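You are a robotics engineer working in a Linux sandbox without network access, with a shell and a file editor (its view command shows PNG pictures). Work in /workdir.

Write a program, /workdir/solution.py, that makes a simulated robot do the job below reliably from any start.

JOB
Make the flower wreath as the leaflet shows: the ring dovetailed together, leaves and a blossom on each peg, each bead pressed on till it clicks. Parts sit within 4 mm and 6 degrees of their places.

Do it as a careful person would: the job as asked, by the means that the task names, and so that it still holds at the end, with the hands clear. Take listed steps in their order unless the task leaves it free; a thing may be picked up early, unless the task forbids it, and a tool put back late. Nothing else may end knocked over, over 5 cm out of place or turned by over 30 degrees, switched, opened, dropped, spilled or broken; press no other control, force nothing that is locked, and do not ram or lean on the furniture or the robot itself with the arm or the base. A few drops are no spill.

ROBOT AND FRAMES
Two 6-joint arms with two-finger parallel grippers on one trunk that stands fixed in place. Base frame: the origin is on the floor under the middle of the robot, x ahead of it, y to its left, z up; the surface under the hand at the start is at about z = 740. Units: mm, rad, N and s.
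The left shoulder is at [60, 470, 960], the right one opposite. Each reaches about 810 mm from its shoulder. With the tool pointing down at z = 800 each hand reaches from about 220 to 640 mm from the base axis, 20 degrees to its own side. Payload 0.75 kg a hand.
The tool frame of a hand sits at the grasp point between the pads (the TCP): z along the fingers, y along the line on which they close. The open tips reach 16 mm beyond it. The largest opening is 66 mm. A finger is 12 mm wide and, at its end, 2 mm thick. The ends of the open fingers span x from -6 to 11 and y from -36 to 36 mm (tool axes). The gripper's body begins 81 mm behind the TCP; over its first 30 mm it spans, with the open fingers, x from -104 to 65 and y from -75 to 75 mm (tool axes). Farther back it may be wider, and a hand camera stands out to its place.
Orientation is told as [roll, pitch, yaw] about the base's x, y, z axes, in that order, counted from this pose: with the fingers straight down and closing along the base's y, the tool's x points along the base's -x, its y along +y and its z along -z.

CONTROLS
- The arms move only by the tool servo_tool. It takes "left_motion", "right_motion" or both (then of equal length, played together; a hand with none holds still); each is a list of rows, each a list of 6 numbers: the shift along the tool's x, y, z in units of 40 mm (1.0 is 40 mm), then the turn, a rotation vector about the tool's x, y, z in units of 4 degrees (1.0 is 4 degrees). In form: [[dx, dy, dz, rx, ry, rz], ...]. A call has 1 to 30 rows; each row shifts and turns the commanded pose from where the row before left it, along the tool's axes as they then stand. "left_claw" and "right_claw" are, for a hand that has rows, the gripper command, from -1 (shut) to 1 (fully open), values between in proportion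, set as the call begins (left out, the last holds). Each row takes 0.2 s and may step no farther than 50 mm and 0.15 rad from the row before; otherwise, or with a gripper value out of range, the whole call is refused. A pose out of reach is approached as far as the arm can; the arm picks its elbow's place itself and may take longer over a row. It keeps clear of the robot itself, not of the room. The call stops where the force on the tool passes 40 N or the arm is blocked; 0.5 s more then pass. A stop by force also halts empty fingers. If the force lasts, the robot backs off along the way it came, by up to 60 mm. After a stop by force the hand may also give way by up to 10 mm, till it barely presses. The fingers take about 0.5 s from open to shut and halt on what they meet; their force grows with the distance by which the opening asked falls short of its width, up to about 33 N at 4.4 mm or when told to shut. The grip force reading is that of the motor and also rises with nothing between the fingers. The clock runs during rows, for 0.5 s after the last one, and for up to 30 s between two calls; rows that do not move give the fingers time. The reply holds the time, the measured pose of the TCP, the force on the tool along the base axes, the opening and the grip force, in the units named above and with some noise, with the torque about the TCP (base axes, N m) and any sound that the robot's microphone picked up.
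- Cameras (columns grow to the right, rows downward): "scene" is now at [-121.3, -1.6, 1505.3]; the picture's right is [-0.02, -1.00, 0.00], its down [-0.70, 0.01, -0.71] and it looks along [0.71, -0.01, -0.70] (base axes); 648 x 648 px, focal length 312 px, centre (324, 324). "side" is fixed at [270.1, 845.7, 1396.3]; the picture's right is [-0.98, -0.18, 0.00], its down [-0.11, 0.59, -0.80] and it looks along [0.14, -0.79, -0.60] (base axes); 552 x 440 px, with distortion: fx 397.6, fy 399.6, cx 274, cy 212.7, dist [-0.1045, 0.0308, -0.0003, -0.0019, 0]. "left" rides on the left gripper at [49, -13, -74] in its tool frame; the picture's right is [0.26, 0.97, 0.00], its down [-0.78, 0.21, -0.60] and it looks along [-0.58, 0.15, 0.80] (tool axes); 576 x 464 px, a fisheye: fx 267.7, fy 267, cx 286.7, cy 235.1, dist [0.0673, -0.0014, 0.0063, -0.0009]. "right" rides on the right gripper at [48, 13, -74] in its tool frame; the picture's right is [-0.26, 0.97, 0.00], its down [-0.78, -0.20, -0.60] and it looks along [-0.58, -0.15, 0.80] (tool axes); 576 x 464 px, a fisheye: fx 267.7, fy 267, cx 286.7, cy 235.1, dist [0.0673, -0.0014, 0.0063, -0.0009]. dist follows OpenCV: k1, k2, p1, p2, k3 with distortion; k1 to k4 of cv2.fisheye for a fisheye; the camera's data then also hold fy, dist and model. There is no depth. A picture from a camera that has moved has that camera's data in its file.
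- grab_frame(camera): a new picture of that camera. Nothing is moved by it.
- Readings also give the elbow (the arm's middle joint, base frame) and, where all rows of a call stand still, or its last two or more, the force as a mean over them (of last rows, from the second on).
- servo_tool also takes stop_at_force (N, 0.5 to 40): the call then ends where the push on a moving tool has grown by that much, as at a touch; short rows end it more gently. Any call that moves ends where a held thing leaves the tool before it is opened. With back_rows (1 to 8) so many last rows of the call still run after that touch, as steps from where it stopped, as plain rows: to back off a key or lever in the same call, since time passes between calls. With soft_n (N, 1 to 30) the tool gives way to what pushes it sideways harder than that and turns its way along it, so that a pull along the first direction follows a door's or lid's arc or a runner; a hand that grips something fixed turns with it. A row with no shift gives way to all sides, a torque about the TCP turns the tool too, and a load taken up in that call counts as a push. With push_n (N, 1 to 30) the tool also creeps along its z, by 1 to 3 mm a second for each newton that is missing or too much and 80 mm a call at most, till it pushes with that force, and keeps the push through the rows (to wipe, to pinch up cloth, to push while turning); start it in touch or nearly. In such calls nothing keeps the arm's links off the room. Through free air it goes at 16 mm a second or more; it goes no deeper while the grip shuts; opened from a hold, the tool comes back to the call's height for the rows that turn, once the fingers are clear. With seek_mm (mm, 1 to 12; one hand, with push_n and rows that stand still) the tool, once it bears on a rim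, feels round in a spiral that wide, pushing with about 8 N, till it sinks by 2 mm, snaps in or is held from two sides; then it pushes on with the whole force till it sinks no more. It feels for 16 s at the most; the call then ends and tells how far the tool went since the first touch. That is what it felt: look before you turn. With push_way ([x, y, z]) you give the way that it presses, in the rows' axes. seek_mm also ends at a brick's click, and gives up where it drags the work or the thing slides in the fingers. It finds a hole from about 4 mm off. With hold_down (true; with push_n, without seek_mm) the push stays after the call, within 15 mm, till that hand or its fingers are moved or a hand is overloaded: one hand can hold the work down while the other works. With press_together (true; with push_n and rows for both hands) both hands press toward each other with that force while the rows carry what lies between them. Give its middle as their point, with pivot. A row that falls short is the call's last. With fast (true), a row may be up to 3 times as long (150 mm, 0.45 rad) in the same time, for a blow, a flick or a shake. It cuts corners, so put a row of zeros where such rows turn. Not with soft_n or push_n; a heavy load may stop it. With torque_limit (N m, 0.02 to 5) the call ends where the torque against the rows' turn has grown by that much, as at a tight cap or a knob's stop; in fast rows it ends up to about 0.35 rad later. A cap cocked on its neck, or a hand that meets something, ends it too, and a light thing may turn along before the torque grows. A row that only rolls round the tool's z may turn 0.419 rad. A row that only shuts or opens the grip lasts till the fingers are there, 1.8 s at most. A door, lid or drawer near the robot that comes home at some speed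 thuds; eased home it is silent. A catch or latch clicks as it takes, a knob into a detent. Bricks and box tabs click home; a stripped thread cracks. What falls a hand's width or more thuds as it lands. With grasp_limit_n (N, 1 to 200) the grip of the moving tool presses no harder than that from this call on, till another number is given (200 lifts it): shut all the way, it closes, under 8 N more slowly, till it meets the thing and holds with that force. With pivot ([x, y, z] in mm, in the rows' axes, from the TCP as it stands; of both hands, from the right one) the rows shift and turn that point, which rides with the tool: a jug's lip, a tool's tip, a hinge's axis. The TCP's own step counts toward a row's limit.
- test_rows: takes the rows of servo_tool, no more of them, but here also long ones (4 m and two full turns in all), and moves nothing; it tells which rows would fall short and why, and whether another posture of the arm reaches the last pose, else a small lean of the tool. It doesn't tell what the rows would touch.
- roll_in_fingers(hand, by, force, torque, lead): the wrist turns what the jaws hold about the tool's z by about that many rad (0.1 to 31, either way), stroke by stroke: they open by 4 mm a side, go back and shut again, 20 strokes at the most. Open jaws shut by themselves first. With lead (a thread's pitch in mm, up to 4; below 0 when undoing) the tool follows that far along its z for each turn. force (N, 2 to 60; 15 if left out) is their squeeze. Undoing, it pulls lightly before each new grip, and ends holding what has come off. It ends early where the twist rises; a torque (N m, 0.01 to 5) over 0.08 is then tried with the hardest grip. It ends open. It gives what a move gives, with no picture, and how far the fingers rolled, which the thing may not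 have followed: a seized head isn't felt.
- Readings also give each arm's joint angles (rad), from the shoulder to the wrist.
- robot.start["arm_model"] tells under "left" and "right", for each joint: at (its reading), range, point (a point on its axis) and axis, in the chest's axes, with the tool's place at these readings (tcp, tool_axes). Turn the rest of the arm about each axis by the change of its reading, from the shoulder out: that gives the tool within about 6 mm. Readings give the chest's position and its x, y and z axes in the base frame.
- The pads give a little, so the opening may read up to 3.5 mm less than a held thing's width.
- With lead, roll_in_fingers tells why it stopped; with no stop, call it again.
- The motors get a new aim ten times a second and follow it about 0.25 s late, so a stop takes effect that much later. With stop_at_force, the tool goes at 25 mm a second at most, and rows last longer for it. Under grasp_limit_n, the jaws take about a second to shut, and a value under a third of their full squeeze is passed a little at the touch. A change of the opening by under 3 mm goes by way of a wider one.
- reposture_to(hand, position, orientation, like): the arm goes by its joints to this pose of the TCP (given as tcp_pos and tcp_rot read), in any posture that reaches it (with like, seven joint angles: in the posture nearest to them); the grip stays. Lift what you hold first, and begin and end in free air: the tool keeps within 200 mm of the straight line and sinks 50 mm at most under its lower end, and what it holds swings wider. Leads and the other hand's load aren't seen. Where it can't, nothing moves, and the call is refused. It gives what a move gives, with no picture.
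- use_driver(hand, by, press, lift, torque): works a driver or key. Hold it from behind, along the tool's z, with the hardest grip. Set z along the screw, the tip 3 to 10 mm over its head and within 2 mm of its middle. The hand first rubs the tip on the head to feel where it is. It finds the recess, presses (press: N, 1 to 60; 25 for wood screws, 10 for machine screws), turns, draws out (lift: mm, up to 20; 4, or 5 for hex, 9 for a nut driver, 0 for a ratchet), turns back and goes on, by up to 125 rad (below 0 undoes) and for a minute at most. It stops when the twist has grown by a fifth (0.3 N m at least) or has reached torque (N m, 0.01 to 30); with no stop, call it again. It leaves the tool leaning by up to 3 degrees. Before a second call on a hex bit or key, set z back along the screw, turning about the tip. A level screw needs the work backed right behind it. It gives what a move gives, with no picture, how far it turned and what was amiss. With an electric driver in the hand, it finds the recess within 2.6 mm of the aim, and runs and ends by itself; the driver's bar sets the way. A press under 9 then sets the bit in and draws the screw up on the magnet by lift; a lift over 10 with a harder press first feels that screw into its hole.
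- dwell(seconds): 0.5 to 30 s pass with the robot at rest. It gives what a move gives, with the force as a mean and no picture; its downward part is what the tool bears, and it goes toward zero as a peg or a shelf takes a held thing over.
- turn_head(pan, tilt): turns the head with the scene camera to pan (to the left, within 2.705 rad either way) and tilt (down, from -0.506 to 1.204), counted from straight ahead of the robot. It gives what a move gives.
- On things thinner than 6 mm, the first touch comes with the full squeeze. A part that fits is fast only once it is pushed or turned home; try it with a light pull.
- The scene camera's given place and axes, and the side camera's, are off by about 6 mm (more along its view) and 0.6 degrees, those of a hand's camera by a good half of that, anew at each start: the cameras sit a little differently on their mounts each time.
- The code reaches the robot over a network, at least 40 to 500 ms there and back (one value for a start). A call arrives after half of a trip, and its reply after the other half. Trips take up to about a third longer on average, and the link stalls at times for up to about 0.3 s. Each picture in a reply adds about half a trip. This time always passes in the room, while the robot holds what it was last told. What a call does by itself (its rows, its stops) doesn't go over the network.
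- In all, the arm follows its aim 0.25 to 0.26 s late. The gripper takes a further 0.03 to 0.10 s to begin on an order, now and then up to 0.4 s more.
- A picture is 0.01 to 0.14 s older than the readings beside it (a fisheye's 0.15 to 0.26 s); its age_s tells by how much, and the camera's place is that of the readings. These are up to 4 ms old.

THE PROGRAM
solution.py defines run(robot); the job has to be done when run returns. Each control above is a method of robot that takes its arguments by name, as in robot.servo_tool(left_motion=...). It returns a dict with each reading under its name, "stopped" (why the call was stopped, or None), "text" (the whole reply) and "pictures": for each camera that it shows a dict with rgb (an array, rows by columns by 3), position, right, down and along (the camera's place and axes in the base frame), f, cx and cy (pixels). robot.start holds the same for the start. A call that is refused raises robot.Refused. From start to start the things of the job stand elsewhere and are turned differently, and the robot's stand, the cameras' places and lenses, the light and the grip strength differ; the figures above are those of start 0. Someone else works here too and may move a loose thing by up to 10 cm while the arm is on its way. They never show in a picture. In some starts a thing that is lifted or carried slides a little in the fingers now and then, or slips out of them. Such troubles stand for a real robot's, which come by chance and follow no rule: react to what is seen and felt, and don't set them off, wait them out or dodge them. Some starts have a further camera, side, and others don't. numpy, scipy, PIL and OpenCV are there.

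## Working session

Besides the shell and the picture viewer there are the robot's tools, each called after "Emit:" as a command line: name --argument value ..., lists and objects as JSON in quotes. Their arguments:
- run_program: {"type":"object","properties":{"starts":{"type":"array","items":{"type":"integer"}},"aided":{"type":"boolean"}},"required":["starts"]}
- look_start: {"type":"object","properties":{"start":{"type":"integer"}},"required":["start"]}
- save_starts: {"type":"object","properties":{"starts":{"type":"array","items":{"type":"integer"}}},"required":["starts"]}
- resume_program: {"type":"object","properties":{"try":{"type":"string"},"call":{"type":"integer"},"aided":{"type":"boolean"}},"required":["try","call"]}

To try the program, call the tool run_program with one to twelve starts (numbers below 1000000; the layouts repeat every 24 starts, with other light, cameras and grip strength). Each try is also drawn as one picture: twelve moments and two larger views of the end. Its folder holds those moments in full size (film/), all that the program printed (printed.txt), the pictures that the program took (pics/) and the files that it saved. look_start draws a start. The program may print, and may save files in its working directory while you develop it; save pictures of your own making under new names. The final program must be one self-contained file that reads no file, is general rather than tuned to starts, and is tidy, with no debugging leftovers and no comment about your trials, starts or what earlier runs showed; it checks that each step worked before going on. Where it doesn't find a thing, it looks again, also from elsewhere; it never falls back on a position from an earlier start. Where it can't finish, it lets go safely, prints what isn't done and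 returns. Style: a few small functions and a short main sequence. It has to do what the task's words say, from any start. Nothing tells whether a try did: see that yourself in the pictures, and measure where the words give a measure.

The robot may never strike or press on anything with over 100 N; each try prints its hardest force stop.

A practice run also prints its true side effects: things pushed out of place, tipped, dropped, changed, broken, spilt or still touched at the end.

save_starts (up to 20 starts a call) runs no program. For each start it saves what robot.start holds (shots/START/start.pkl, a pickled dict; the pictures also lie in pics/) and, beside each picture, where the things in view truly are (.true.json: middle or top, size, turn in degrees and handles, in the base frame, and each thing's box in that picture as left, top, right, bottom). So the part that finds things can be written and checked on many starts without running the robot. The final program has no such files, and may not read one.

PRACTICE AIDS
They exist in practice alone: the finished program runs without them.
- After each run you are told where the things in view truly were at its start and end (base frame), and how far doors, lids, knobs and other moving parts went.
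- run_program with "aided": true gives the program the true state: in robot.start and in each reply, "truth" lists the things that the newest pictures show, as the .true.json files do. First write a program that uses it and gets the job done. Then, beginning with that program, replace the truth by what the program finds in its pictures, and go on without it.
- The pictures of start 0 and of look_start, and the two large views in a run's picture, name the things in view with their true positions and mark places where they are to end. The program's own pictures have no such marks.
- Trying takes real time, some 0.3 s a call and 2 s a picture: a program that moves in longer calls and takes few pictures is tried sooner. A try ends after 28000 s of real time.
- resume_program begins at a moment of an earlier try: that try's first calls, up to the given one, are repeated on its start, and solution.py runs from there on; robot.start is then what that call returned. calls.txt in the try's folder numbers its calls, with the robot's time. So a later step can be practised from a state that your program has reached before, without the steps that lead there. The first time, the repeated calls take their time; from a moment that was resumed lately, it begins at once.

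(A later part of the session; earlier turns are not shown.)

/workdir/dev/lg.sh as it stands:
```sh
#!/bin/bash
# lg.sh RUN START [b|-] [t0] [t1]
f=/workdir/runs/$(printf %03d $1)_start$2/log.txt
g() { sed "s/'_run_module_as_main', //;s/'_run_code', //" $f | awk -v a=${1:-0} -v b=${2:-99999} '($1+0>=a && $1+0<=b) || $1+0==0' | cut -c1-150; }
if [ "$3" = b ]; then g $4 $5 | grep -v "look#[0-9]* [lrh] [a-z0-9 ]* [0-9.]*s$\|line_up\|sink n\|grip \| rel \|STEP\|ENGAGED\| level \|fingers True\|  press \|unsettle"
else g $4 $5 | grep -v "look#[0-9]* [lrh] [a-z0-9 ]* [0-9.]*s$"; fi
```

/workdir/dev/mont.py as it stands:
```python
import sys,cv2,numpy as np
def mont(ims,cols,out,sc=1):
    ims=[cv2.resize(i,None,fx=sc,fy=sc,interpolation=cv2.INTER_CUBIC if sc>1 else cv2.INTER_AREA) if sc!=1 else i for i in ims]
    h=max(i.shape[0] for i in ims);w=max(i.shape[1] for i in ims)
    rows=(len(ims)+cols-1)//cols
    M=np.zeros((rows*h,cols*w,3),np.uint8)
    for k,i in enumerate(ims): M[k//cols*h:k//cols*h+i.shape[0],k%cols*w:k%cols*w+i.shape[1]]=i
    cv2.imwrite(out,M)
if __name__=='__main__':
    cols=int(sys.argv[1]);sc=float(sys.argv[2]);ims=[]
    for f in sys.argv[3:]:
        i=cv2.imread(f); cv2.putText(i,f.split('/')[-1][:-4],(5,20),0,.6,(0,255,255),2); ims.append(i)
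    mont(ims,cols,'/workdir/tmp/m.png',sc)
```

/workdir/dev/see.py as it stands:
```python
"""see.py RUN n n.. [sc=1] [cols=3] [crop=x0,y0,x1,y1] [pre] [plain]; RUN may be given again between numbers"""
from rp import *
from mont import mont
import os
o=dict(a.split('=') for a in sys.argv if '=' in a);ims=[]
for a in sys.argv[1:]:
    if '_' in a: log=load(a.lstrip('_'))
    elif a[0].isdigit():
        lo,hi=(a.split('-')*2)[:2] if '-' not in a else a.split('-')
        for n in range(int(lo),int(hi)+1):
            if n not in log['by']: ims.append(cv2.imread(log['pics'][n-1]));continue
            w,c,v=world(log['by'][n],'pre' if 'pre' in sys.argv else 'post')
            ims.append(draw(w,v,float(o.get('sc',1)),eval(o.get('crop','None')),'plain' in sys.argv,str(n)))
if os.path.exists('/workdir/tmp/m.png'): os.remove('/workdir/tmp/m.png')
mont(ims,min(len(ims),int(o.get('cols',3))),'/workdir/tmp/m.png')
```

```bash
cd /workdir; cat src/h_main.py; cat dev/skew.py; diff -r tmp/src27 src | head -150
```

```text
# ------------------------------------------------------------------------------ the job

def leads(world, last):
    """Gives places to look for lacking parts: the last known, what the head sees, then all over the table."""
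    yield from last
    make_way(world, None)
    view = world.head.view()
    world.hide_leaflet(view)
    yield from (T[:3, 3] for _, T in world.sightings(view, *PARTS_AREA))
    sweep = at_height(grid((-150, -400), (210, 680), 180) + world.boards[0].at[:2], TABLE)
    yield from sweep.transpose(1, 0, 2).reshape(-1, 3)[::-1]


def gather(world, kinds, last=()):
    """Looks about until no part of these kinds is lacking, or all places are tried."""
    places = enumerate(leads(world, last))
    while world.lacking() & set(kinds) and (place := next(places, None)):
        turn, at = place
        world.look(inspect(world, at, 110, -np.sign(at[1]) * (0.5, 2.2, -1)[turn % 3]))


def is_still_there(world, thing):
    """Looks for a thing at the ring from up to three sides. What is locked in counts unless it is plainly gone."""
    gone = 0
    for heading in (0, 1.5, -1.5):
        world.lost.discard(thing)
        if thing in world.look(inspect(world, at_height(thing.at[:2], TABLE), 100, heading), thing):
            return True
        gone += thing in world.lost
    return world.is_locked(thing) and gone < 2


def find_again(world, thing):
    """Seeks a thing that did not show where it was thought to be."""
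    if any(norm(segment.at - thing.at) < RING + 10 for segment in world.ring().values()) and is_still_there(world, thing):
        return
    strike_off(world, thing)
    world.parts.remove(thing)
    gather(world, [thing.kind], [at_height(thing.at[:2], TABLE)] * 3)
    for found in world.of_kind(thing.kind):
        found.failures += thing.failures * (norm(found.at - thing.at) < 15)


def find_lost(world):
    for thing in list(world.lost):
        if thing in world.lost and thing in world.parts:
            find_again(world, thing)
        world.lost.discard(thing)


def strike_off(world, thing):
    """The thing, and what sits on it, no longer counts as a part of the wreath."""
    for (kind, k), part in list(world.wreath.items())[::-1]:
        if thing in world.stack(k) and LAYERS[kind] >= LAYERS[thing.kind]:
            del world.wreath[kind, k]


def recover(world):
    """Gets the hands free and clear after a mishap, and finds what has gone astray. What is on a peg stays there."""
    for arm in world.arms:
        if arm.held and arm.opening < 0.55 * arm.grasp_width - 1.9:
            world.lost.add(arm.held)
            world.detach(arm)
            arm.grip(arm.opening + 2 * FINGER_GAP)
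        if arm.held and (arm.held.clicked or is_threaded(world, arm.held)):
            let_go(world, arm, arm.held.pose)
        if not arm.parked:
            travel(world, arm, arm.hand())
            arm.reposture(arm.joints_for(raised(arm.hand(), 15)))
        if arm.held:
            set_down(world, arm, nearest_spot(world, arm))
    find_lost(world)


def attempt(action, world, *arguments):
    """Tells whether the action went through. After a mishap it makes ready for another try."""
    for turn in range(5):
        try:
            recover(world) if turn else action(world, *arguments)
            return turn == 0
        except Trouble as trouble:
            print(f"Mishap: {trouble}.")
    return False


def check_wreath(world):
    """Has a fresh look at parts that seem to have left their places, and strikes off those that have."""
    for (_, k), thing in list(world.wreath.items())[::-1]:
        if thing in world.stack(k) and not (world.is_locked(thing) or thing.stubborn or in_place(world, thing, k)):
            world.unsettle(thing, NUDGE)
            world.expect(inspect(world, thing.at, 70), thing)
            if not in_place(world, thing, k):
                strike_off(world, thing)


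def review(world):
    """Looks the whole wreath over from two sides."""
    for side in (1, -1):
        world.jolt()
        world.look(inspect(world, apply(world.ring()[0].T, HUB) + (0, 60 * side, 0), 90, -side * pi / 2, world.arms[0]))
    check_wreath(world)
    if not steps_left(world):
        true_up(world)


def true_up(world):
    """The work on the pegs pushes the ring about. If the bow has come to lie askew in it, it is turned back."""
    bow = world.ring()[0]
    move = direct_moves(world, bow, [bow.T])[0]
    if move.cost > 30 or bow.stubborn:
        return
    make_way(world, move.arm)
    travel(world, move.arm, bow.T @ move.grasp, 66)
    world.flex(1.5)
    world.look(move.arm, bow)
    if abs(skew_of(world, bow)) > SKEW:
        bow.nudges += 1
        strike_off(world, bow)
        handle(world, move, swivel, lift=0)


def straighten(world, thing, k):
    """Turns and lowers a part that is on its peg, but awry. Lifting it off might take the segment along."""
    thing.nudges += 1
    seat = nearest_seat(world.ring(), thing, k)
    jammed = thing.kind == "leaf" and misfit(thing, seat)[2] > 0.3
    handle(world, direct_moves(world, thing, [seat], exact=True)[0], settle, k, lift=5 * jammed)


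def open_places(world, kind, bow):
    """About where the parts of this kind that are still loose will go, by number."""
    bow = world.wreath["bow", 0].T if ("bow", 0) in world.wreath else bow
    return {k: bow @ round_ring(k * pi / 3) @ SEATS[kind] for k in PLACES[kind] if (kind, k) not in world.wreath}


def advance(world, kind, k, bow):
    """Does the next thing toward getting a part of this kind into place number k."""
    find_lost(world)
    ring, things = world.ring(), [thing for thing in world.loose() if thing.kind == kind]
    for thing in things:
        on_peg = LAYERS[kind] > 0 and misfit(thing, ring[k].T)[0] < 3.5
        if in_place(world, thing, k) or on_peg and thing.stubborn:
            world.join(thing, k)
            return check_wreath(world)
        if on_peg and not thing.upset:
            return straighten(world, thing, k)
    if all(thing.doubtful for thing in things):
        gather(world, [kind])
        for thing in things:
            thing.failures -= 2 * (kind in world.lacking())
        return
    goal = seat_of(ring, kind, k) if k or {1, 5} & set(ring) else bow
    blockers = in_the_way(world, kind, goal, world.loose())
    thing = choose(world, things, [goal] + [T for j, T in open_places(world, kind, bow).items() if j != k], blockers)
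    first = next((other for other in blockers if other is not thing), thing)
    if first.kind == "bead" and not first.misfits and not first.inspected:
        first.inspected = True
        return world.expect(inspect(world, first.at, 50), first)
    if first is not thing:
        goals = list(open_places(world, first.kind, bow).values()) or [goal]
        return lay_down(world, move_aside(world, first, goals, for_long=True))
    move = direct_moves(world, thing, [goal])[0]
    if thing.upset or move.cost > DETOUR * (1 + thing.detours):
        thing.detours += not thing.upset
        return lay_down(world, move_aside(world, thing, [goal]))
    if goal is bow:
        return lay_down(world, move)
    if len(ring) == 5 and k not in ring:
        world.flex(1.5)
        world.look(inspect(world, goal[:3, 3], 60, yaw_of(goal), move.arm), ring[(k - 1) % 6], ring[(k + 1) % 6])
    if LAYERS[kind] == 0:
        return handle(world, move, dovetail, k)
    return handle(world, move, thread, k, SEATS[kind] @ inv(goal) @ move.goal)


def steps_left(world, last=5):
    """The places that are still empty, in the leaflet's order. The ring is closed at number last."""
    steps = [("bow", 0)] + [("segment", k) for k in (*range(1, last), *range(5, last - 1, -1))]
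    steps += [(kind, k) for layer in (["leaf"] * 5, BLOSSOM_ORDER, ["bead"] * 5) for k, kind in enumerate(layer, 1)]
    return [step for step in steps if step not in world.wreath]


def look_round(world):
    """Finds the boards with the head and the parts with the hands."""
    if not world.fixtures:
        make_way(world, None)
        if not any(world.survey(pan, tilt) for pan, tilt in ((0.1, 0.5), (0.1, 0.8), (-0.2, 0.65))):
            raise Trouble("the head does not see the mat")
    for arm in world.arms[::-1]:
        get_bearings(world, arm)
    find_lost(world)
    gather(world, SETS)
    world.mark_stands()


def build(world):
    """Works through the leaflet's steps until a last look finds all in place, or a step will not go."""
    bow, last = plan_ring(world)
    tries = collections.Counter()
    while (steps := steps_left(world, last)) and tries[steps[0]] < 20:
        tries[steps[0]] += 1
        attempt(advance, world, *steps[0], bow)
        if not steps_left(world):
            attempt(review, world)


def report(world):
    awry = [(kind, k) for (kind, k), thing in world.wreath.items() if not in_place(world, thing, k)]
    for kind, k in steps_left(world) + awry:
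        print(f"Not done: the {kind} at place {k}, counted round the ring from the bow.")


def run(robot):
    world = World(robot)
    if any(attempt(look_round, world) for _ in range(3)):
        build(world)
    attempt(recover, world)
    attempt(make_way, world, None)
    report(world)
_skew=skew_of
def skew_of(w,b):
    r=_skew(w,b)
    if 'bias' not in _G: _G['bias']=0 if abs(r)>SKEW else .02*np.sign(r);_say('BIAS',_G['bias'])
    return r+_G['bias']
_wrap(None,'swivel',lambda *a:_G.update(bias=0))
diff -r tmp/src27/f_plan.py src/f_plan.py
15a16
> SKEW = 0.008
264a266,272
> 
> 
> def skew_of(world, bow):
>     """How far the bow should turn so that the pegs lie nearest to the places that it gives them."""
>     places, pegs = np.array([(round_ring(k * pi / 3)[:3, 3], apply(inv(flat(bow.pose, MAT)), segment.at))
>                              for k, segment in world.ring().items()]).transpose(1, 0, 2)
>     return np.cross(places, pegs)[:, 2].sum() / (places ** 2).sum()
diff -r tmp/src27/g_skills.py src/g_skills.py
292a293,305
> def swivel(world, arm):
>     """Turns the held bow within the play of its joints, into line with the rest of the ring."""
>     bow = arm.held
>     for _ in range(4):
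>         world.flex(1)
>         world.look(arm, bow)
>         skew = skew_of(world, bow)
>         if abs(skew) < SKEW / 2:
>             break
>         arm.glide(pose(bow.at, np.clip(skew, -0.04, 0.04) * UP) @ pose(-bow.at) @ arm.hand(), free=False)
>     let_go(world, arm, gap_in(world.ring(), 0))
> 
> 
diff -r tmp/src27/h_main.py src/h_main.py
101a102,119
>     if not steps_left(world):
>         true_up(world)
> 
> 
> def true_up(world):
>     """The work on the pegs pushes the ring about. If the bow has come to lie askew in it, it is turned back."""
>     bow = world.ring()[0]
>     move = direct_moves(world, bow, [bow.T])[0]
>     if move.cost > 30 or bow.stubborn:
>         return
>     make_way(world, move.arm)
>     travel(world, move.arm, bow.T @ move.grasp, 66)
>     world.flex(1.5)
>     world.look(move.arm, bow)
>     if abs(skew_of(world, bow)) > SKEW:
>         bow.nudges += 1
>         strike_off(world, bow)
>         handle(world, move, swivel, lift=0)
```

```bash
cd /workdir; sh dev/lg.sh 28 102 b 760 1400 | cut -c1-170 | head -120
```

```text
   0 fingers False [-3.0 2.6 -4.1|0.0 0.0 -0.2]
   0 fingers False [0.0 -4.3 -2.6|0.1 -0.1 0.2]
 765 PUT bl0 (402.1 187.8 757.1 y46.8 t0.0) 1[0.2 -0.4 0.5|0.0 0.0 -0.1]
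 773 PICK call 470 pu1 right cost 2.2 w50 (572.5 -215.6 760.1 y47.0 t0.0) lean 30 at [ 2.5 -2.5  0.2] to (352.6 105.3 757.0 y179.1 t0.0)
 801 STOPPED stopped in row 22 (right hand): the held thing left the tool; the commanded pose is now the measured one
 801 TEXT stopped in row 22 (right hand): the held thing left the tool; the commanded pose is now the measured one
 801 TROUBLE the right arm stopped: stopped in row 22 (right hand): the held thing left the tool; the commanded pose is now ['thread', 'hover', 'trave
 805 SEEK pu1 (463.3 -10.9 821.0 y-75.3 t46.1)
 810  look#105 r le2 le3 le4 ma0 se0 se1 se2 se4 tr1 MISS pu1 0.4s
 824  look#106 r be2 bl0 bo0 le0 le1 le2 le3 le4 ma0 pi0 se0 se1 se3 se4 tr1 MISS pu1 0.5s
 838  look#107 r le2 le3 le4 ma0 se0 se1 se2 tr1 MISS pu1 0.4s
 838 GATHER {'purple'}
 840 NEW pu1(567.9 49.3 750.4 y58.9 t16.8)
 840 gathered, lacking set()
 840 PICK call 499 pu1 left cost 7.1 w50 (567.9 49.3 750.4 y58.9 t16.8) lean -26 at [ 2.5 -3.3  0.9] to (352.4 104.8 757.0 y-36.9 t0.0)
 883 PUT pu1 (354.9 103.8 756.9 y-36.7 t2.8) 2[0.6 -0.4 -0.1|2.5 0.9 -0.2]
 883 PICK call 526 pi0 right cost 2.7 w50 (468.3 -217.3 760.1 y-2.0 t0.0) lean 37 at [-0.3 -3.9  0.6] to (402.7 22.6 757.0 y169.0 t0.0)
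 933 PUT pi0 (402.6 24.1 757.2 y168.8 t0.0) 3[-0.6 -0.5 0.4|-0.1 0.0 0.5]
 933 PICK call 558 pu0 right cost 2.2 w50 (419.6 -297.2 760.0 y21.1 t0.0) lean 30 at [-3.5 -0.6  0.2] to (497.0 23.7 757.0 y155.8 t0.0)
 946 STOPPED stopped in row 1 (right hand): the force on the tool passed its limit at 40 N (the readings are from after the stop); the commanded pose 
 946 TEXT stopped in row 1 (right hand): the force on the tool passed its limit at 40 N (the readings are from after the stop); the commanded pose is 
 946 TROUBLE the right arm stopped: stopped in row 1 (right hand): the force on the tool passed its limit at 40 N (the read ['advance', 'handle', 'gra
 950 PICK call 570 pu0 right cost 1.5 w50 (419.6 -297.2 760.0 y21.1 t0.0) lean 30 at [-3.5 -0.6  0.2] to (497.0 23.7 757.0 y155.8 t0.0)
 977 PUT pu0 (496.3 23.6 757.1 y156.3 t0.0) 4[-0.1 -0.6 0.4|-0.3 -0.2 0.3]
 977 PICK call 593 bl1 right cost 1.7 w50 (518.4 -295.6 760.0 y24.1 t0.0) lean 0 at [-2.   1.5 -1.3] to (326.0 -158.0 750.0 y-156.0 t0.0)
1031 PUT bl1 (327.2 -157.5 750.1 y-155.4 t0.0)
1031 PICK call 618 bl1 left cost 4.3 w50 (327.2 -157.5 750.1 y-155.4 t0.0) lean 37 at [-1.  -3.2  3.4] to (543.7 105.6 757.0 y-72.5 t0.0)
1069 STOPPED stopped in row 20 (left hand): the held thing left the tool; the commanded pose is now the measured one
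1069 TEXT stopped in row 20 (left hand): the held thing left the tool; the commanded pose is now the measured one
1069 TROUBLE the left arm stopped: stopped in row 20 (left hand): the held thing left the tool; the commanded pose is now t ['thread', 'hover', 'trave
1073 SEEK bl1 (481.8 12.8 818.2 y24.0 t60.9)
1083  look#135 l bl0 bo0 le0 le1 le3 le4 ma0 pi0 pu0 se0 se1 se3 se4 tr1 MISS bl1 0.5s
1085  look#136 l bl0 bo0 le0 le1 le3 le4 ma0 pi0 pu0 se0 se1 se3 se4 tr1 MISS bl1 0.5s
1100  look#137 l bl0 bo0 le0 le1 le3 le4 ma0 pi0 pu0 se0 se1 se3 se4 tr1 MISS bl1 0.5s
1100 GATHER {'blue'}
1332 gathered, lacking {'blue'}
1332 GATHER {'blue'}
timeError: time cap
```

```bash
cd /workdir; sh dev/lg.sh 28 103 - 1095 1160 | cut -c1-200 | head -70
```

```text
   0 fingers False [-0.6 -0.4 -9.1|-0.1 -0.0 0.1]
   0 fingers False [2.6 -2.5 -8.9|-0.2 0.1 -0.0]
1106  bead be3 True (683.2 165.1 747.0 y0.0 t0.0)
1106 PICK call 641 be3 left cost 5.1 w16 (683.2 165.1 747.0 y0.0 t0.0) lean 37 at [ 0.  0. -1.] to (527.0 -40.3 770.0 y-28.7 t0.0)
1111  bead be3 False (683.1 165.1 747.0 y0.0 t0.0)
1111  look#139 l bl0 bo0 le4 ma0 se2 tr0 MISS be3 0.3s
1111 TROUBLE the bead does not show where it was ['handle', 'grasp', 'confirm', 'expect', 'miss']
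1115 SEEK be3 (683.1 165.1 747.0 y0.0 t0.0)
1115 GATHER {'bead'}
1132  bead be4 True (770.1 187.8 747.0 y0.0 t0.0)
1132 NEW be4(770.1 187.8 747.0 y0.0 t0.0)
1132 gathered, lacking set()
1148  bead be4 True (770.6 186.3 747.0 y0.0 t0.0)
1148 PICK call 654 be4 left cost inf w16 (770.6 186.3 747.0 y0.0 t0.0) lean -42 at [ 0.   0.  -0.8] to (348.0 -400.0 757.0 y0.0 t0.0)
1148 TROUBLE no hand can get at a bead ['build', 'advance', 'lay_down', 'handle', 'grasp']
1160  bead be3 True (296.2 375.2 747.0 y0.0 t0.0) -0.18
1160 PICK call 659 be3 left cost 3.7 w16 (296.2 375.2 747.0 y0.0 t0.0) lean 37 at [ 0.  0. -1.] to (526.9 -40.1 770.0 y151.3 t0.0)
: too many troubles
```

```bash
cd /workdir; python3 dev/see.py 28_102 135 136 137 138 cols=2 sc=1.3; ls runs/028_start102 | head -20; sh dev/lg.sh 28 102 - 1100 1340 | cut -c1-150 | head -50
```

```text
calls.txt
film
film.png
log.pkl
log.txt
pics
printed.txt
solution.py
   0 fingers False [-3.0 2.6 -4.1|0.0 0.0 -0.2]
   0 fingers False [0.0 -4.3 -2.6|0.1 -0.1 0.2]
1100  look#137 l bl0 bo0 le0 le1 le3 le4 ma0 pi0 pu0 se0 se1 se3 se4 tr1 MISS bl1 0.5s
1100 GATHER {'blue'}
1332 gathered, lacking {'blue'}
1332 GATHER {'blue'}
timeError: time cap
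```

View /workdir/tmp/m.png

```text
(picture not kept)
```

```bash
cd /workdir; cat src/e_world.py
```

```text
# --------------------------------------------------------------------- where things are

class Belief:
    """One Kalman filter over the small errors of all that is estimated."""

    def __init__(self):
        self.P, self.nodes = np.zeros((0, 0)), []

    def add(self, node, covariance):
        node.span = np.arange(len(covariance)) + len(self.P)
        self.P = np.pad(self.P, (0, len(covariance)))
        self.nodes.append(node)
        self.loosen(node.span, covariance)

    def loosen(self, span, covariance):
        self.P[np.ix_(span, span)] += covariance

    def fade(self, span, kept, covariance):
        """Keeps a share of these errors and draws the remainder anew."""
        self.P[span] *= kept
        self.P[:, span] *= kept
        self.loosen(span, (1 - kept ** 2) * covariance)

    def rows(self, *terms):
        """The matrix that sums up (node, slopes) terms."""
        H = np.zeros((6, len(self.P)))
        for node, slopes in terms:
            H[:, node.span] += slopes
        return H

    def replace(self, span, H):
        """From now on these errors stand for H times the errors."""
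        self.P[span] = H @ self.P
        self.P[:, span] = self.P @ H.T

    def learn(self, H, weight, pull, noise=0):
        """Takes in a measurement of H times the errors, given in information form."""
        gain = self.P @ H.T @ inv(np.eye(6) + weight @ (H @ self.P @ H.T + noise))
        self.P -= gain @ weight @ (H @ self.P)
        self.P = (self.P + self.P.T) / 2
        for node in self.nodes:
            node.correct(gain[node.span] @ pull)


class Thing:
    """Something on the table. While an arm holds it, T counts from that arm's hand."""

    def __init__(self, kind, T):
        self.kind, self.T, self.solids, self.holder = kind, T, SHAPES[kind], None
        self.detours, self.failures, self.nudges = 0, 0, 0
        self.clicked, self.inspected, self.face_down, self.misfits = False, False, False, []
        self.size = norm(self.solids[0].outline, axis=1).max()

    def correct(self, change):
        self.T = stepped(self.T, change)

    @property
    def pose(self):
        return self.holder.hand() @ self.T if self.holder else self.T

    @property
    def at(self):
        return self.pose[:3, 3]

    @property
    def upset(self):
        """Whether it is a blossom that lies face down or a bead that has tipped."""
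        return self.face_down or self.kind == "bead" and tilt_of(self.pose) > 0.8

    @property
    def doubtful(self):
        """What looks like a bead but can never be grasped may be none."""
        return self.kind == "bead" and self.failures > 3 and not self.clicked

    @property
    def stubborn(self):
        """After a few tries a part is left as it sits on its peg."""
        return self.nudges > 3


NUDGE, SHOVE = spread(1.5, 0.7, 1, 1.5), spread(10, 4, 7, 20)
FLAT = np.array([1, 1, 0.01, 0.01, 0.01, 1])
JOINT_PLAY = np.array([0.6, 1.3, 1e3, 1e3, 1e3, 0.05])


def reach_of(covariance):
    return 2.5 * np.sqrt(covariance[0, 0] + covariance[1, 1])


class World:
    """The things on the table, and the cameras that keep track of them.

    wreath holds the parts that sit in their places, by kind and number round the ring.
    """

    def __init__(self, robot):
        self.robot, self.belief = robot, Belief()
        self.head = Head(robot, self.belief)
        self.arms = [Arm(robot, self.belief, side) for side in ("left", "right")]
        self.boards, self.parts, self.fixtures = [], [], []
        self.middle, self.wreath, self.lost = np.zeros(2), {}, set()

    def of_kind(self, kind):
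        return [thing for thing in self.boards + self.parts + self.fixtures if thing.kind == kind]

    def ground(self, points, parts=()):
        """The height of table, mat, tray or a broad face of one of these parts under the points."""
        heights = [TABLE + (board.solids[0].beside(apply(inv(board.T), points)) < 5) * board.solids[0].high
                   for board in self.boards]
        heights += [(solid.beside(apply(inv(part.T), points)) < 0) * (part.at[2] + solid.high)
                    for part in parts for solid in part.solids if np.ptp(solid.outline) > 20]
        return np.max(heights, axis=0)

    def seen_from(self, camera, thing):
        """How the errors shift the thing against the camera."""
        terms = [] if thing.holder else [(camera, -adjoint(inv(thing.T) @ camera.eye()) @ camera.slopes())]
        return self.belief.rows((thing, np.eye(6)), *terms)

    def enter(self, kind, T, camera):
        """Adds a thing that the camera shows about at T."""
        thing = Thing(kind, T)
        (self.parts if kind in SETS else self.boards).append(thing)
        self.belief.add(thing, spread(60, 10, 8, 30))
        sight = unit(apply(inv(T), camera.eye()[:3, 3]))
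        blur = spread(2, 2, 90, 4)
        blur[:3, :3] += np.outer(sight, sight) * (25 if kind in SETS else 1e4)
        self.belief.learn(self.seen_from(camera, thing), inv(blur), np.zeros(6))
        return thing

    def level(self, thing, z, doubt=0.3):
        """The thing is known to lie flat at this height."""
        weight = inv(spread(1e4, doubt, doubt / 2, 1e4))
        self.belief.learn(self.belief.rows((thing, np.eye(6))), weight, weight @ step_to(thing.T, flat(thing.T, z)))

    def shake(self, things, covariance):
        """The things may have moved as one body, about the first of them."""
        slopes = np.vstack([adjoint(inv(thing.T) @ things[0].T) for thing in things])
        self.belief.loosen(np.concatenate([thing.span for thing in things]), slopes @ covariance @ slopes.T)

    def attach(self, thing, arm):
        self.belief.replace(thing.span, self.seen_from(arm, thing))
        thing.T, thing.holder, arm.held, arm.last_held = inv(arm.hand()) @ thing.T, arm, thing, thing
        self.shake([thing], spread(1.5, 1, 3, 3))

    def detach(self, arm):
        thing = arm.held
        thing.T, thing.holder, arm.held = thing.pose, None, None
        thing.inspected, thing.misfits = False, []
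        self.inherit(thing, arm)

    def inherit(self, thing, camera):
        """The thing's pose was known against the camera alone, so it takes on the camera's errors."""
        slopes = adjoint(inv(thing.T) @ camera.eye()) @ camera.slopes()
        self.belief.replace(thing.span, self.belief.rows((thing, np.eye(6)), (camera, slopes)))

    def anchor(self, arm):
        """The first look of a hand's camera: at its own fingers, the felt's colour and the boards."""
        view, hand = arm.view(), arm.hand()
        if not arm.find_fingers(view):
            return False
        view.T = arm.eye()
        arm.hide_hand(view)
        view.cast = self.felt_colour(view)
        turns = radians(grid([-14] * 3, [14] * 3, 2).reshape(-1, 3))
        errors = hand @ np.array([pose(turn=-turn) for turn in turns]) @ inv(hand)
        scores = sum(view.contrast(board.solids[0], errors @ board.T) for board in self.boards)
        arm.learn_hand(np.r_[0, 0, 0, turns[scores.argmax()]], spread(14, 14, 1.5, 1.5))
        if sum(self.measure(board, arm, view, NUDGE / 100) for board in 2 * self.boards) < 3:
            self.belief.loosen(arm.span, arm.DOUBT)
            return False
        self.belief.loosen(arm.span, 0.01 * arm.DOUBT)
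        view.cast = arm.cast = self.felt_colour(view)
        self.study(arm, view)
        return True

    def look(self, arm, *wanted):
        """Takes a picture with the hand and gives the things that it shows. The wanted are sought harder."""
        view = arm.view()
        arm.hide_hand(view)
        return self.study(arm, view, wanted)

    def expect(self, arm, thing):
        seen = self.look(arm, thing)
        if thing not in seen:
            self.miss(thing)
        return seen

    def miss(self, thing):
        self.lost.add(thing)
        raise Trouble(f"the {thing.kind} does not show where it was")

    def ring(self):
        return {k: thing for (kind, k), thing in self.wreath.items() if LAYERS[kind] == 0}

    def joints(self):
        """The pairs of dovetailed segments."""
        ring = self.ring()
        return [(ring[k], ring[(k + 1) % 6]) for k in ring if (k + 1) % 6 in ring]

    def stack(self, k):
        """Segment number k and the parts that sit on it, from below."""
        return [thing for (_, j), thing in self.wreath.items() if j == k]

    def is_locked(self, thing):
        """Whether it is a bead that has clicked or a segment of the closed ring."""
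        return thing.clicked or len(self.ring()) == 6 and thing in self.ring().values()

    def loose(self):
        return [thing for thing in self.parts if thing not in self.wreath.values()]

    def lacking(self):
        """The kinds of which too few are known."""
        return {kind for kind in SETS if sum(not thing.doubtful for thing in self.of_kind(kind)) < SETS[kind]}

    def jolt(self):
        """A touch may have shifted the wreath, each of its parts, and what the hands hold."""
        if self.wreath:
            self.shake(list(self.wreath.values()), spread(0.8, 0, 0, 0.4))
        self.flex(0.3)
        for thing in self.wreath.values():
            if LAYERS[thing.kind]:
                self.shake([thing], spread(0.07, 0.02, 0.02, 0.3 if thing.kind == "leaf" else 1))
        for arm in self.arms:
            if arm.held:
                self.shake([arm.held], spread(0.2, 0.3, 1.5, 0.3))

    def flex(self, doubt, still=None):
        """Each segment but the still one may have moved by that many mm, as far as its joints let it."""
        for k, segment in self.ring().items():
            if segment is not still:
                self.shake(self.stack(k), spread(doubt, 0.02, 0.02, doubt))
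        for pair in self.joints():
            self.link(self.arms[0], *pair)

    def at_seam(self, arm, segment, following):
        """How the errors shift each of two segments against the camera, where they meet."""
        seam = segment.pose @ raised(round_ring(pi / 6), BOARD.high)
        return [adjoint(inv(seam) @ part.pose) @ self.seen_from(arm, part) for part in (segment, following)]

    def link(self, arm, segment, following):
        """Two dovetailed segments lie within the joint's play of each other."""
        off = step_to(segment.pose @ round_ring(pi / 6 + 0.7 / RING), following.pose @ round_ring(-pi / 6))
        before, after = self.at_seam(arm, segment, following)
        weight = np.diag(3 / JOINT_PLAY ** 2)
        self.belief.learn(after - before, weight, weight @ (off.clip(-JOINT_PLAY, JOINT_PLAY) - off))

    def drag(self, arm, near, far):
        """The held segment hangs in the near end of the open ring and takes it along. The far end stays."""
        pair = (near, arm.held) if apply(inv(near.T), arm.held.at)[1] > 0 else (arm.held, near)
        self.flex(0.5 + norm((apply(pair[0].pose, joint(1)) - apply(pair[1].pose, joint(-1)))[:, :2]), far)
        self.link(arm, *pair)

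    def unsettle(self, thing, covariance):
        """The thing has moved. If it is a part of the wreath, then the rest of that most likely has too."""
        if thing in self.wreath.values():
            self.flex(np.sqrt(len(self.ring()) * covariance[0, 0]))
            covariance = (NUDGE * FLAT / 10 + covariance * (0, 0, 0.3, 0.3, 0.3, 1)) * (LAYERS[thing.kind] > 0)
        self.shake([thing], covariance)

    def join(self, thing, k):
        """The thing sits in place number k now. On a peg, it shows where that is."""
        self.wreath[thing.kind, k] = thing
        if thing.kind in SYMMETRY:
            peg, weight = inv(thing.T) @ self.ring()[k].T, np.diag([4.0, 4, 0, 0, 0, 0])
            H = self.belief.rows((thing, np.eye(6)), (self.ring()[k], -adjoint(peg)))
            self.belief.learn(H, weight, weight[:, :3] @ peg[:3, 3])

    def study(self, arm, view, wanted=()):
        """Measures the things in a picture, the nearest first, and seeks lacking ones. Gives those found."""
        view.T = arm.eye()
        self.hide_leaflet(view)
        eye, seen = view.T[:3, 3], set()
        things = sorted(self.parts + self.boards, key=lambda thing: (thing in self.boards, norm(thing.at - eye)))
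        things = [thing for thing in things if thing in wanted or unit(eye - thing.at)[2] > 0.4]
        beads = {thing for thing in wanted if thing.kind == "bead" and not thing.holder}
        for thing in things + things:
            if thing not in seen | beads and self.measure(thing, arm, view):
                seen.add(thing)
        built = [thing for thing in things if thing in self.wreath.values() and thing.kind != "bead"]
        for thing in (*wanted, *built[:3]):
            if thing not in seen | beads and (thing in wanted or seen.isdisjoint(built)):
                seen |= {thing} if self.measure(thing, arm, view, SHOVE) else set()
        for pair in self.joints() if seen & set(built) else ():
            self.measure_seam(*pair, arm, view)
        seen |= {bead for bead in beads if self.measure_bead(bead, arm, view)}
        self.lost = (self.lost | {thing for thing in self.parts if self.is_gone(thing, arm, view)}) - seen
        return seen | (set() if arm.held else self.discover(arm, view))

    def is_gone(self, thing, arm, view):
        """Whether the picture plainly shows something else where the thing should lie."""
        solid, eye, H = thing.solids[0], view.T[:3, 3], self.seen_from(arm, thing)
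        if thing.holder or unit(eye - thing.at)[2] < 0.5 or reach_of(H @ self.belief.P @ H.T) > thing.size / 4:
            return False
        points = apply(thing.T, at_height(solid.rim * 0.6, solid.high * (solid is not BEAD)))
        pixels = view.pixels(points)
        clear = view.shows(pixels) & in_sight(points, eye, self.covers(thing))
        match = np.max([view.likeness(sample(view.rgb, pixels), hue) for hue in (solid.hue, "navy")], axis=0)
        return (clear & (match < 0.25)).mean() > 0.6

    def hide_leaflet(self, view):
        for leaflet in self.of_kind("leaflet"):
            cv2.fillPoly(view.blind, [np.int32(view.pixels(at_height(leaflet.solids[0].rim * 0.86, 0), leaflet.T))], 1)

    def covers(self, thing):
        """The solids that may hide the thing, with their poses."""
        at = thing.at
        return [(solid, other.pose) for other in self.parts
                if other is not thing and norm(other.at - at) < thing.size + other.size + (90 if other.holder else 30)
                for solid in other.solids]

    def guesses(self, thing, view, reach):
        """Poses from which to seek a thing that may be this far from its estimate."""
        T, twins = thing.pose, [other.at for other in self.of_kind(thing.kind) if other is not thing]
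        found, joined = [], sum(thing in pair for pair in self.joints())
        if reach > 7 and view.shown_share(thing.solids[0], T) > 0.5:
            places = search(view, thing.kind, T[:2, 3] - reach, T[:2, 3] + reach, T[2, 3], 2)
            found = [place for score, place in places if score > 0.2 and all(norm(at - place[:3, 3]) > 12 for at in twins)]
        if reach > 7 and thing.holder:
            found += [thing.holder.hand() @ pose((0, 0, slide), (0, swing, 0)) @ thing.T
                      for slide in (0, 4) for swing in np.arange(-0.6, 0.7, 0.12)]
        if joined or thing.kind == "bead":
            middle = HUB * bool(joined)
            found = [pose(apply(place, middle) - apply(T, middle)) @ T for place in found]
        if joined == 1:
            found += [T @ round_ring(angle) for angle in (-0.1, -0.05, 0.05, 0.1)]
        return [None] + found

    def fit(self, thing, view, doubt, slack):
        """The thing's best match in the picture. A part of the wreath counts as moved only on clear evidence."""
        T, covers, in_ring = thing.pose, self.covers(thing), thing in self.ring().values()
        free = FLAT if in_ring else 1
        guesses = self.guesses(thing, view, reach_of(doubt + slack))
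        fit = best_fit(view, thing.solids, T, doubt + (NUDGE + slack) * free, covers, guesses, slack.any() and not in_ring)
        if thing in self.wreath.values():
            still = Fit(view, thing.solids, T, doubt + NUDGE * free / 20, covers)
            return fit if fit.merit > max(40, 1.1 * still.merit + 10) else still
        return fit

    def measure(self, thing, arm, view, slack=0 * NUDGE):
        """Fits the thing to the picture and learns from that. slack is how far it may have moved."""
        view.T, T = arm.eye(), thing.pose
        shown = view.shown_share(thing.solids[0], T)
        if shown < 0.15:
            return False
        H = self.seen_from(arm, thing)
        doubt = H @ self.belief.P @ H.T
        reach = reach_of(doubt + slack)
        twin = min((norm(other.at - T[:3, 3]) for other in self.of_kind(thing.kind) if other is not thing), default=1e3)
        if reach > 7 and not slack.any() and (shown < 0.5 or twin < 1.3 * reach):
            return False
        fit = self.fit(thing, view, doubt, slack)
        lenient = thing.kind in ("mat", "tray", "bead") or slack.any() and norm(fit.step[:3]) < 3
        if fit.hits < 18 or fit.share < (0.47 if lenient else 0.68 if reach > 7 else 0.6):
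            return False
        noise = spread(1.5, 3, 0.7, 0.4) if thing in self.boards else spread(0.15, 0.25, 0.4, 0.15)
        sight = apply(inv(T), view.T[:3, 3])
        if thing.kind == "bead":
            noise = spread(0.3, 0.3, 60, 60) + np.pad(np.outer(sight, sight) / 25, (0, 3))
        elif thing in self.parts:
            noise *= max(1, norm(sight) / 130) ** 4
        if fit.step @ fit.weight @ solve(np.eye(6) + (doubt + noise) @ fit.weight, fit.step) > 30:
            if thing in self.wreath.values() and fit.merit < 40:
                return False
            self.unsettle(thing, NUDGE + slack)
        self.belief.learn(H, fit.weight, fit.pull, noise)
        if thing.kind in BLOSSOM_ORDER and norm(sight) < 220 and (back := shows_back(view, fit.T, thing.kind)) is not None:
            thing.face_down = back
        return True

    def measure_seam(self, segment, following, arm, view):
        """The ring's outline is alike all round, so its seams have to tell how it is turned."""
        view.T = arm.eye()
        slide = find_seam(view, segment.T, [(solid, segment.T) for solid in segment.solids] + self.covers(segment))
        if slide is not None:
            H = sum(self.at_seam(arm, segment, following)) / 2
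            if slide ** 2 > 9 * (H[1] @ self.belief.P @ H[1] + 0.3):
                turn = step_to(np.eye(4), round_ring(0.01 / RING)) * 100 * slide
                self.shake(list(self.wreath.values()), np.outer(turn, turn))
            weight = np.diag([0, 5.0, 0, 0, 0, 0])
            self.belief.learn(H, weight, weight[1] * slide)

    def measure_bead(self, bead, arm, view):
        """Finds a loose bead afresh, and which way up it lies. What it rests on gives its height."""
        view.T, at = arm.eye(), bead.at
        eye, twins = view.T[:3, 3], [other.at for other in self.of_kind("bead") if other is not bead]
        places = [T[:3, 3] for score, T in search(view, "bead", at[:2] - 30, at[:2] + 30, at[2], 3) if score > 0.4
                  and all(norm(twin - T[:3, 3]) > min(10, norm(at - T[:3, 3])) for twin in twins)]
        if not places:
            return False
        at = min(places, key=lambda place: norm(place - at))
        if unit(eye - at)[2] > 0.8 and norm(eye - at) < 175 and view.shown_share(BEAD, pose(at)) == 1:
            bead.misfits.append(bead_misfits(view, at) + 0.11 * (tilt_of(BEAD_LIES) > 0))
        lie = BEAD_LIES[np.mean(bead.misfits, 0).argmin() if bead.misfits else 0]
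        fit = Fit(view, [BEAD], pose(at) @ lie, spread(4, 4, 1, 1), self.covers(bead), pose(at) @ lie)
        if fit.hits < 16:
            return False
        at, flats = fit.T[:3, 3], [part for part in self.parts if not part.holder]
        for _ in range(2):
            height = self.ground(at[None], flats)[0] + bead_height(tilt_of(lie))
            at = eye + (at - eye) * (height - eye[2]) / (at - eye)[2]
        bead.T = pose(at) @ lie
        self.belief.fade(bead.span, 0, spread(0.5, 0.5, 1, 1))
        self.inherit(bead, arm)
        return True

    def sightings(self, view, low, high):
        """Gives, the clearest first, the kind and the pose of what may be a lacking part in the picture."""
        layers = {LAYERS[kind] for kind in self.lacking()}
        found = [(score, kind, T) for kind in SETS if LAYERS[kind] in layers
                 for score, T in search(view, kind, low, high, RESTING[kind], SETS[kind] + 2)]
        for score, kind, T in sorted(found, key=lambda one: -one[0]):
            if score > (0.36, 0.45, 0.45, 0.55)[LAYERS[kind]] and kind in self.lacking() and self.is_new(kind, T, view):
                yield kind, T

    def is_new(self, kind, T, view):
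        """Whether no known part of that shape lies on the line of sight to T, or overlaps it on the same circle."""
        eye, gap = view.T[:3, 3], 0.65 * np.ptp(SHAPES[kind][0].outline, axis=0).min()
        for other in [other for other in self.parts if LAYERS[other.kind] == LAYERS[kind]]:
            on_circle = LAYERS[kind] == 0 and norm((apply(T, HUB) - apply(other.pose, HUB))[:2]) < 15
            if norm(np.cross(other.at - eye, unit(T[:3, 3] - eye))) < gap or on_circle and norm(other.at - T[:3, 3]) < 80:
                return False
        return True

    def discover(self, arm, view):
        """Enters the lacking parts whose outlines the picture shows beyond doubt. Gives them."""
        view.T, new = arm.eye(), set()
        eye = view.T[:3, 3]
        for kind, T in self.sightings(view, *np.clip([eye[:2] - 250, eye[:2] + 250], *PARTS_AREA)):
            if unit(eye - T[:3, 3])[2] > 0.6 and view.shown_share(SHAPES[kind][0], T) > 0.7:
                prior = spread(3, 3, 1, 1) if kind == "bead" else spread(8, 10, 8, 8)
                fit = best_fit(view, SHAPES[kind], T, prior, self.covers(Thing(kind, T)), [None, T], thorough=True)
                if fit.share > (0.45 if kind == "bead" else 0.72) and fit.hits > 20 and self.is_new(kind, fit.T, view):
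                    thing = self.enter(kind, fit.T, arm)
                    (self.measure_bead if kind == "bead" else self.measure)(thing, arm, view)
                    new.add(thing)
        return new

    def survey(self, pan, tilt):
        """Finds the mat, the trays and the leaflet with the head camera. Tells whether it did."""
        self.robot.turn_head(pan=pan, tilt=tilt)
        view = self.head.view()
        table = view.pixels(at_height(grid((300, -700), (680, 700), 8)[:, np.r_[:12, -12:0]], TABLE))
        view.cast = np.median(chroma(sample(view.rgb, table)), (0, 1)) - HUES["table"]
        score, mat = search(view, "mat", *BOARDS_AREA, TABLE, 1)[0]
        if score < 0.3:
            return False
        self.level(self.enter("mat", mat, self.head), TABLE)
        for side in (1, -1):
            beside = mat[:2, 3] + (0, 330 * side)
            tray = search(view, "tray", beside - 80, beside + 80, TABLE, 1)[0][1]
            self.level(self.enter("tray", tray, self.head), TABLE)
        view.cast = self.head.cast = self.felt_colour(view)
        back = mat[:2, 3] + (240, 0)
        foot = search(view, "foot", back - (40, 150), back + (60, 150), TABLE, 1)[0][1]
        self.fixtures.append(Thing("leaflet", foot @ pose((-20, 0, 0), (0, -pi / 3, 0)) @ pose((150, 0, 0))))
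        return True

    def mark_stands(self):
        """Adds to the trays the stands, on which the felt parts lie level, and the row of stands for the beads."""
        shelved = [thing for thing in self.parts if thing.kind in SYMMETRY and abs(thing.at[2] - RESTING[thing.kind]) < 4]
        for thing in shelved:
            self.level(thing, RESTING[thing.kind])
        for tray in self.of_kind("tray"):
            places = [apply(inv(tray.T), thing.at)[:2] for thing in shelved]
            places += [(x, 124) for x in range(-120, 121, 60) if tray.at[1] > self.boards[0].at[1]]
            tray.solids = SHAPES["tray"] + [Plate(disc(7, at), 10, 24) for at in places if abs(at[1]) < 150]

    def felt_colour(self, view):
        points = at_height(grid((-100, -90), (100, 90), 6), 10).reshape(-1, 3)
        pixels = np.vstack([view.pixels(points, tray.T) for tray in self.of_kind("tray")])
        colours = chroma(sample(view.rgb, pixels[view.shows(pixels)]))
        return np.median(colours[norm(colours - np.median(colours, 0), axis=1) < 0.12], 0)
```

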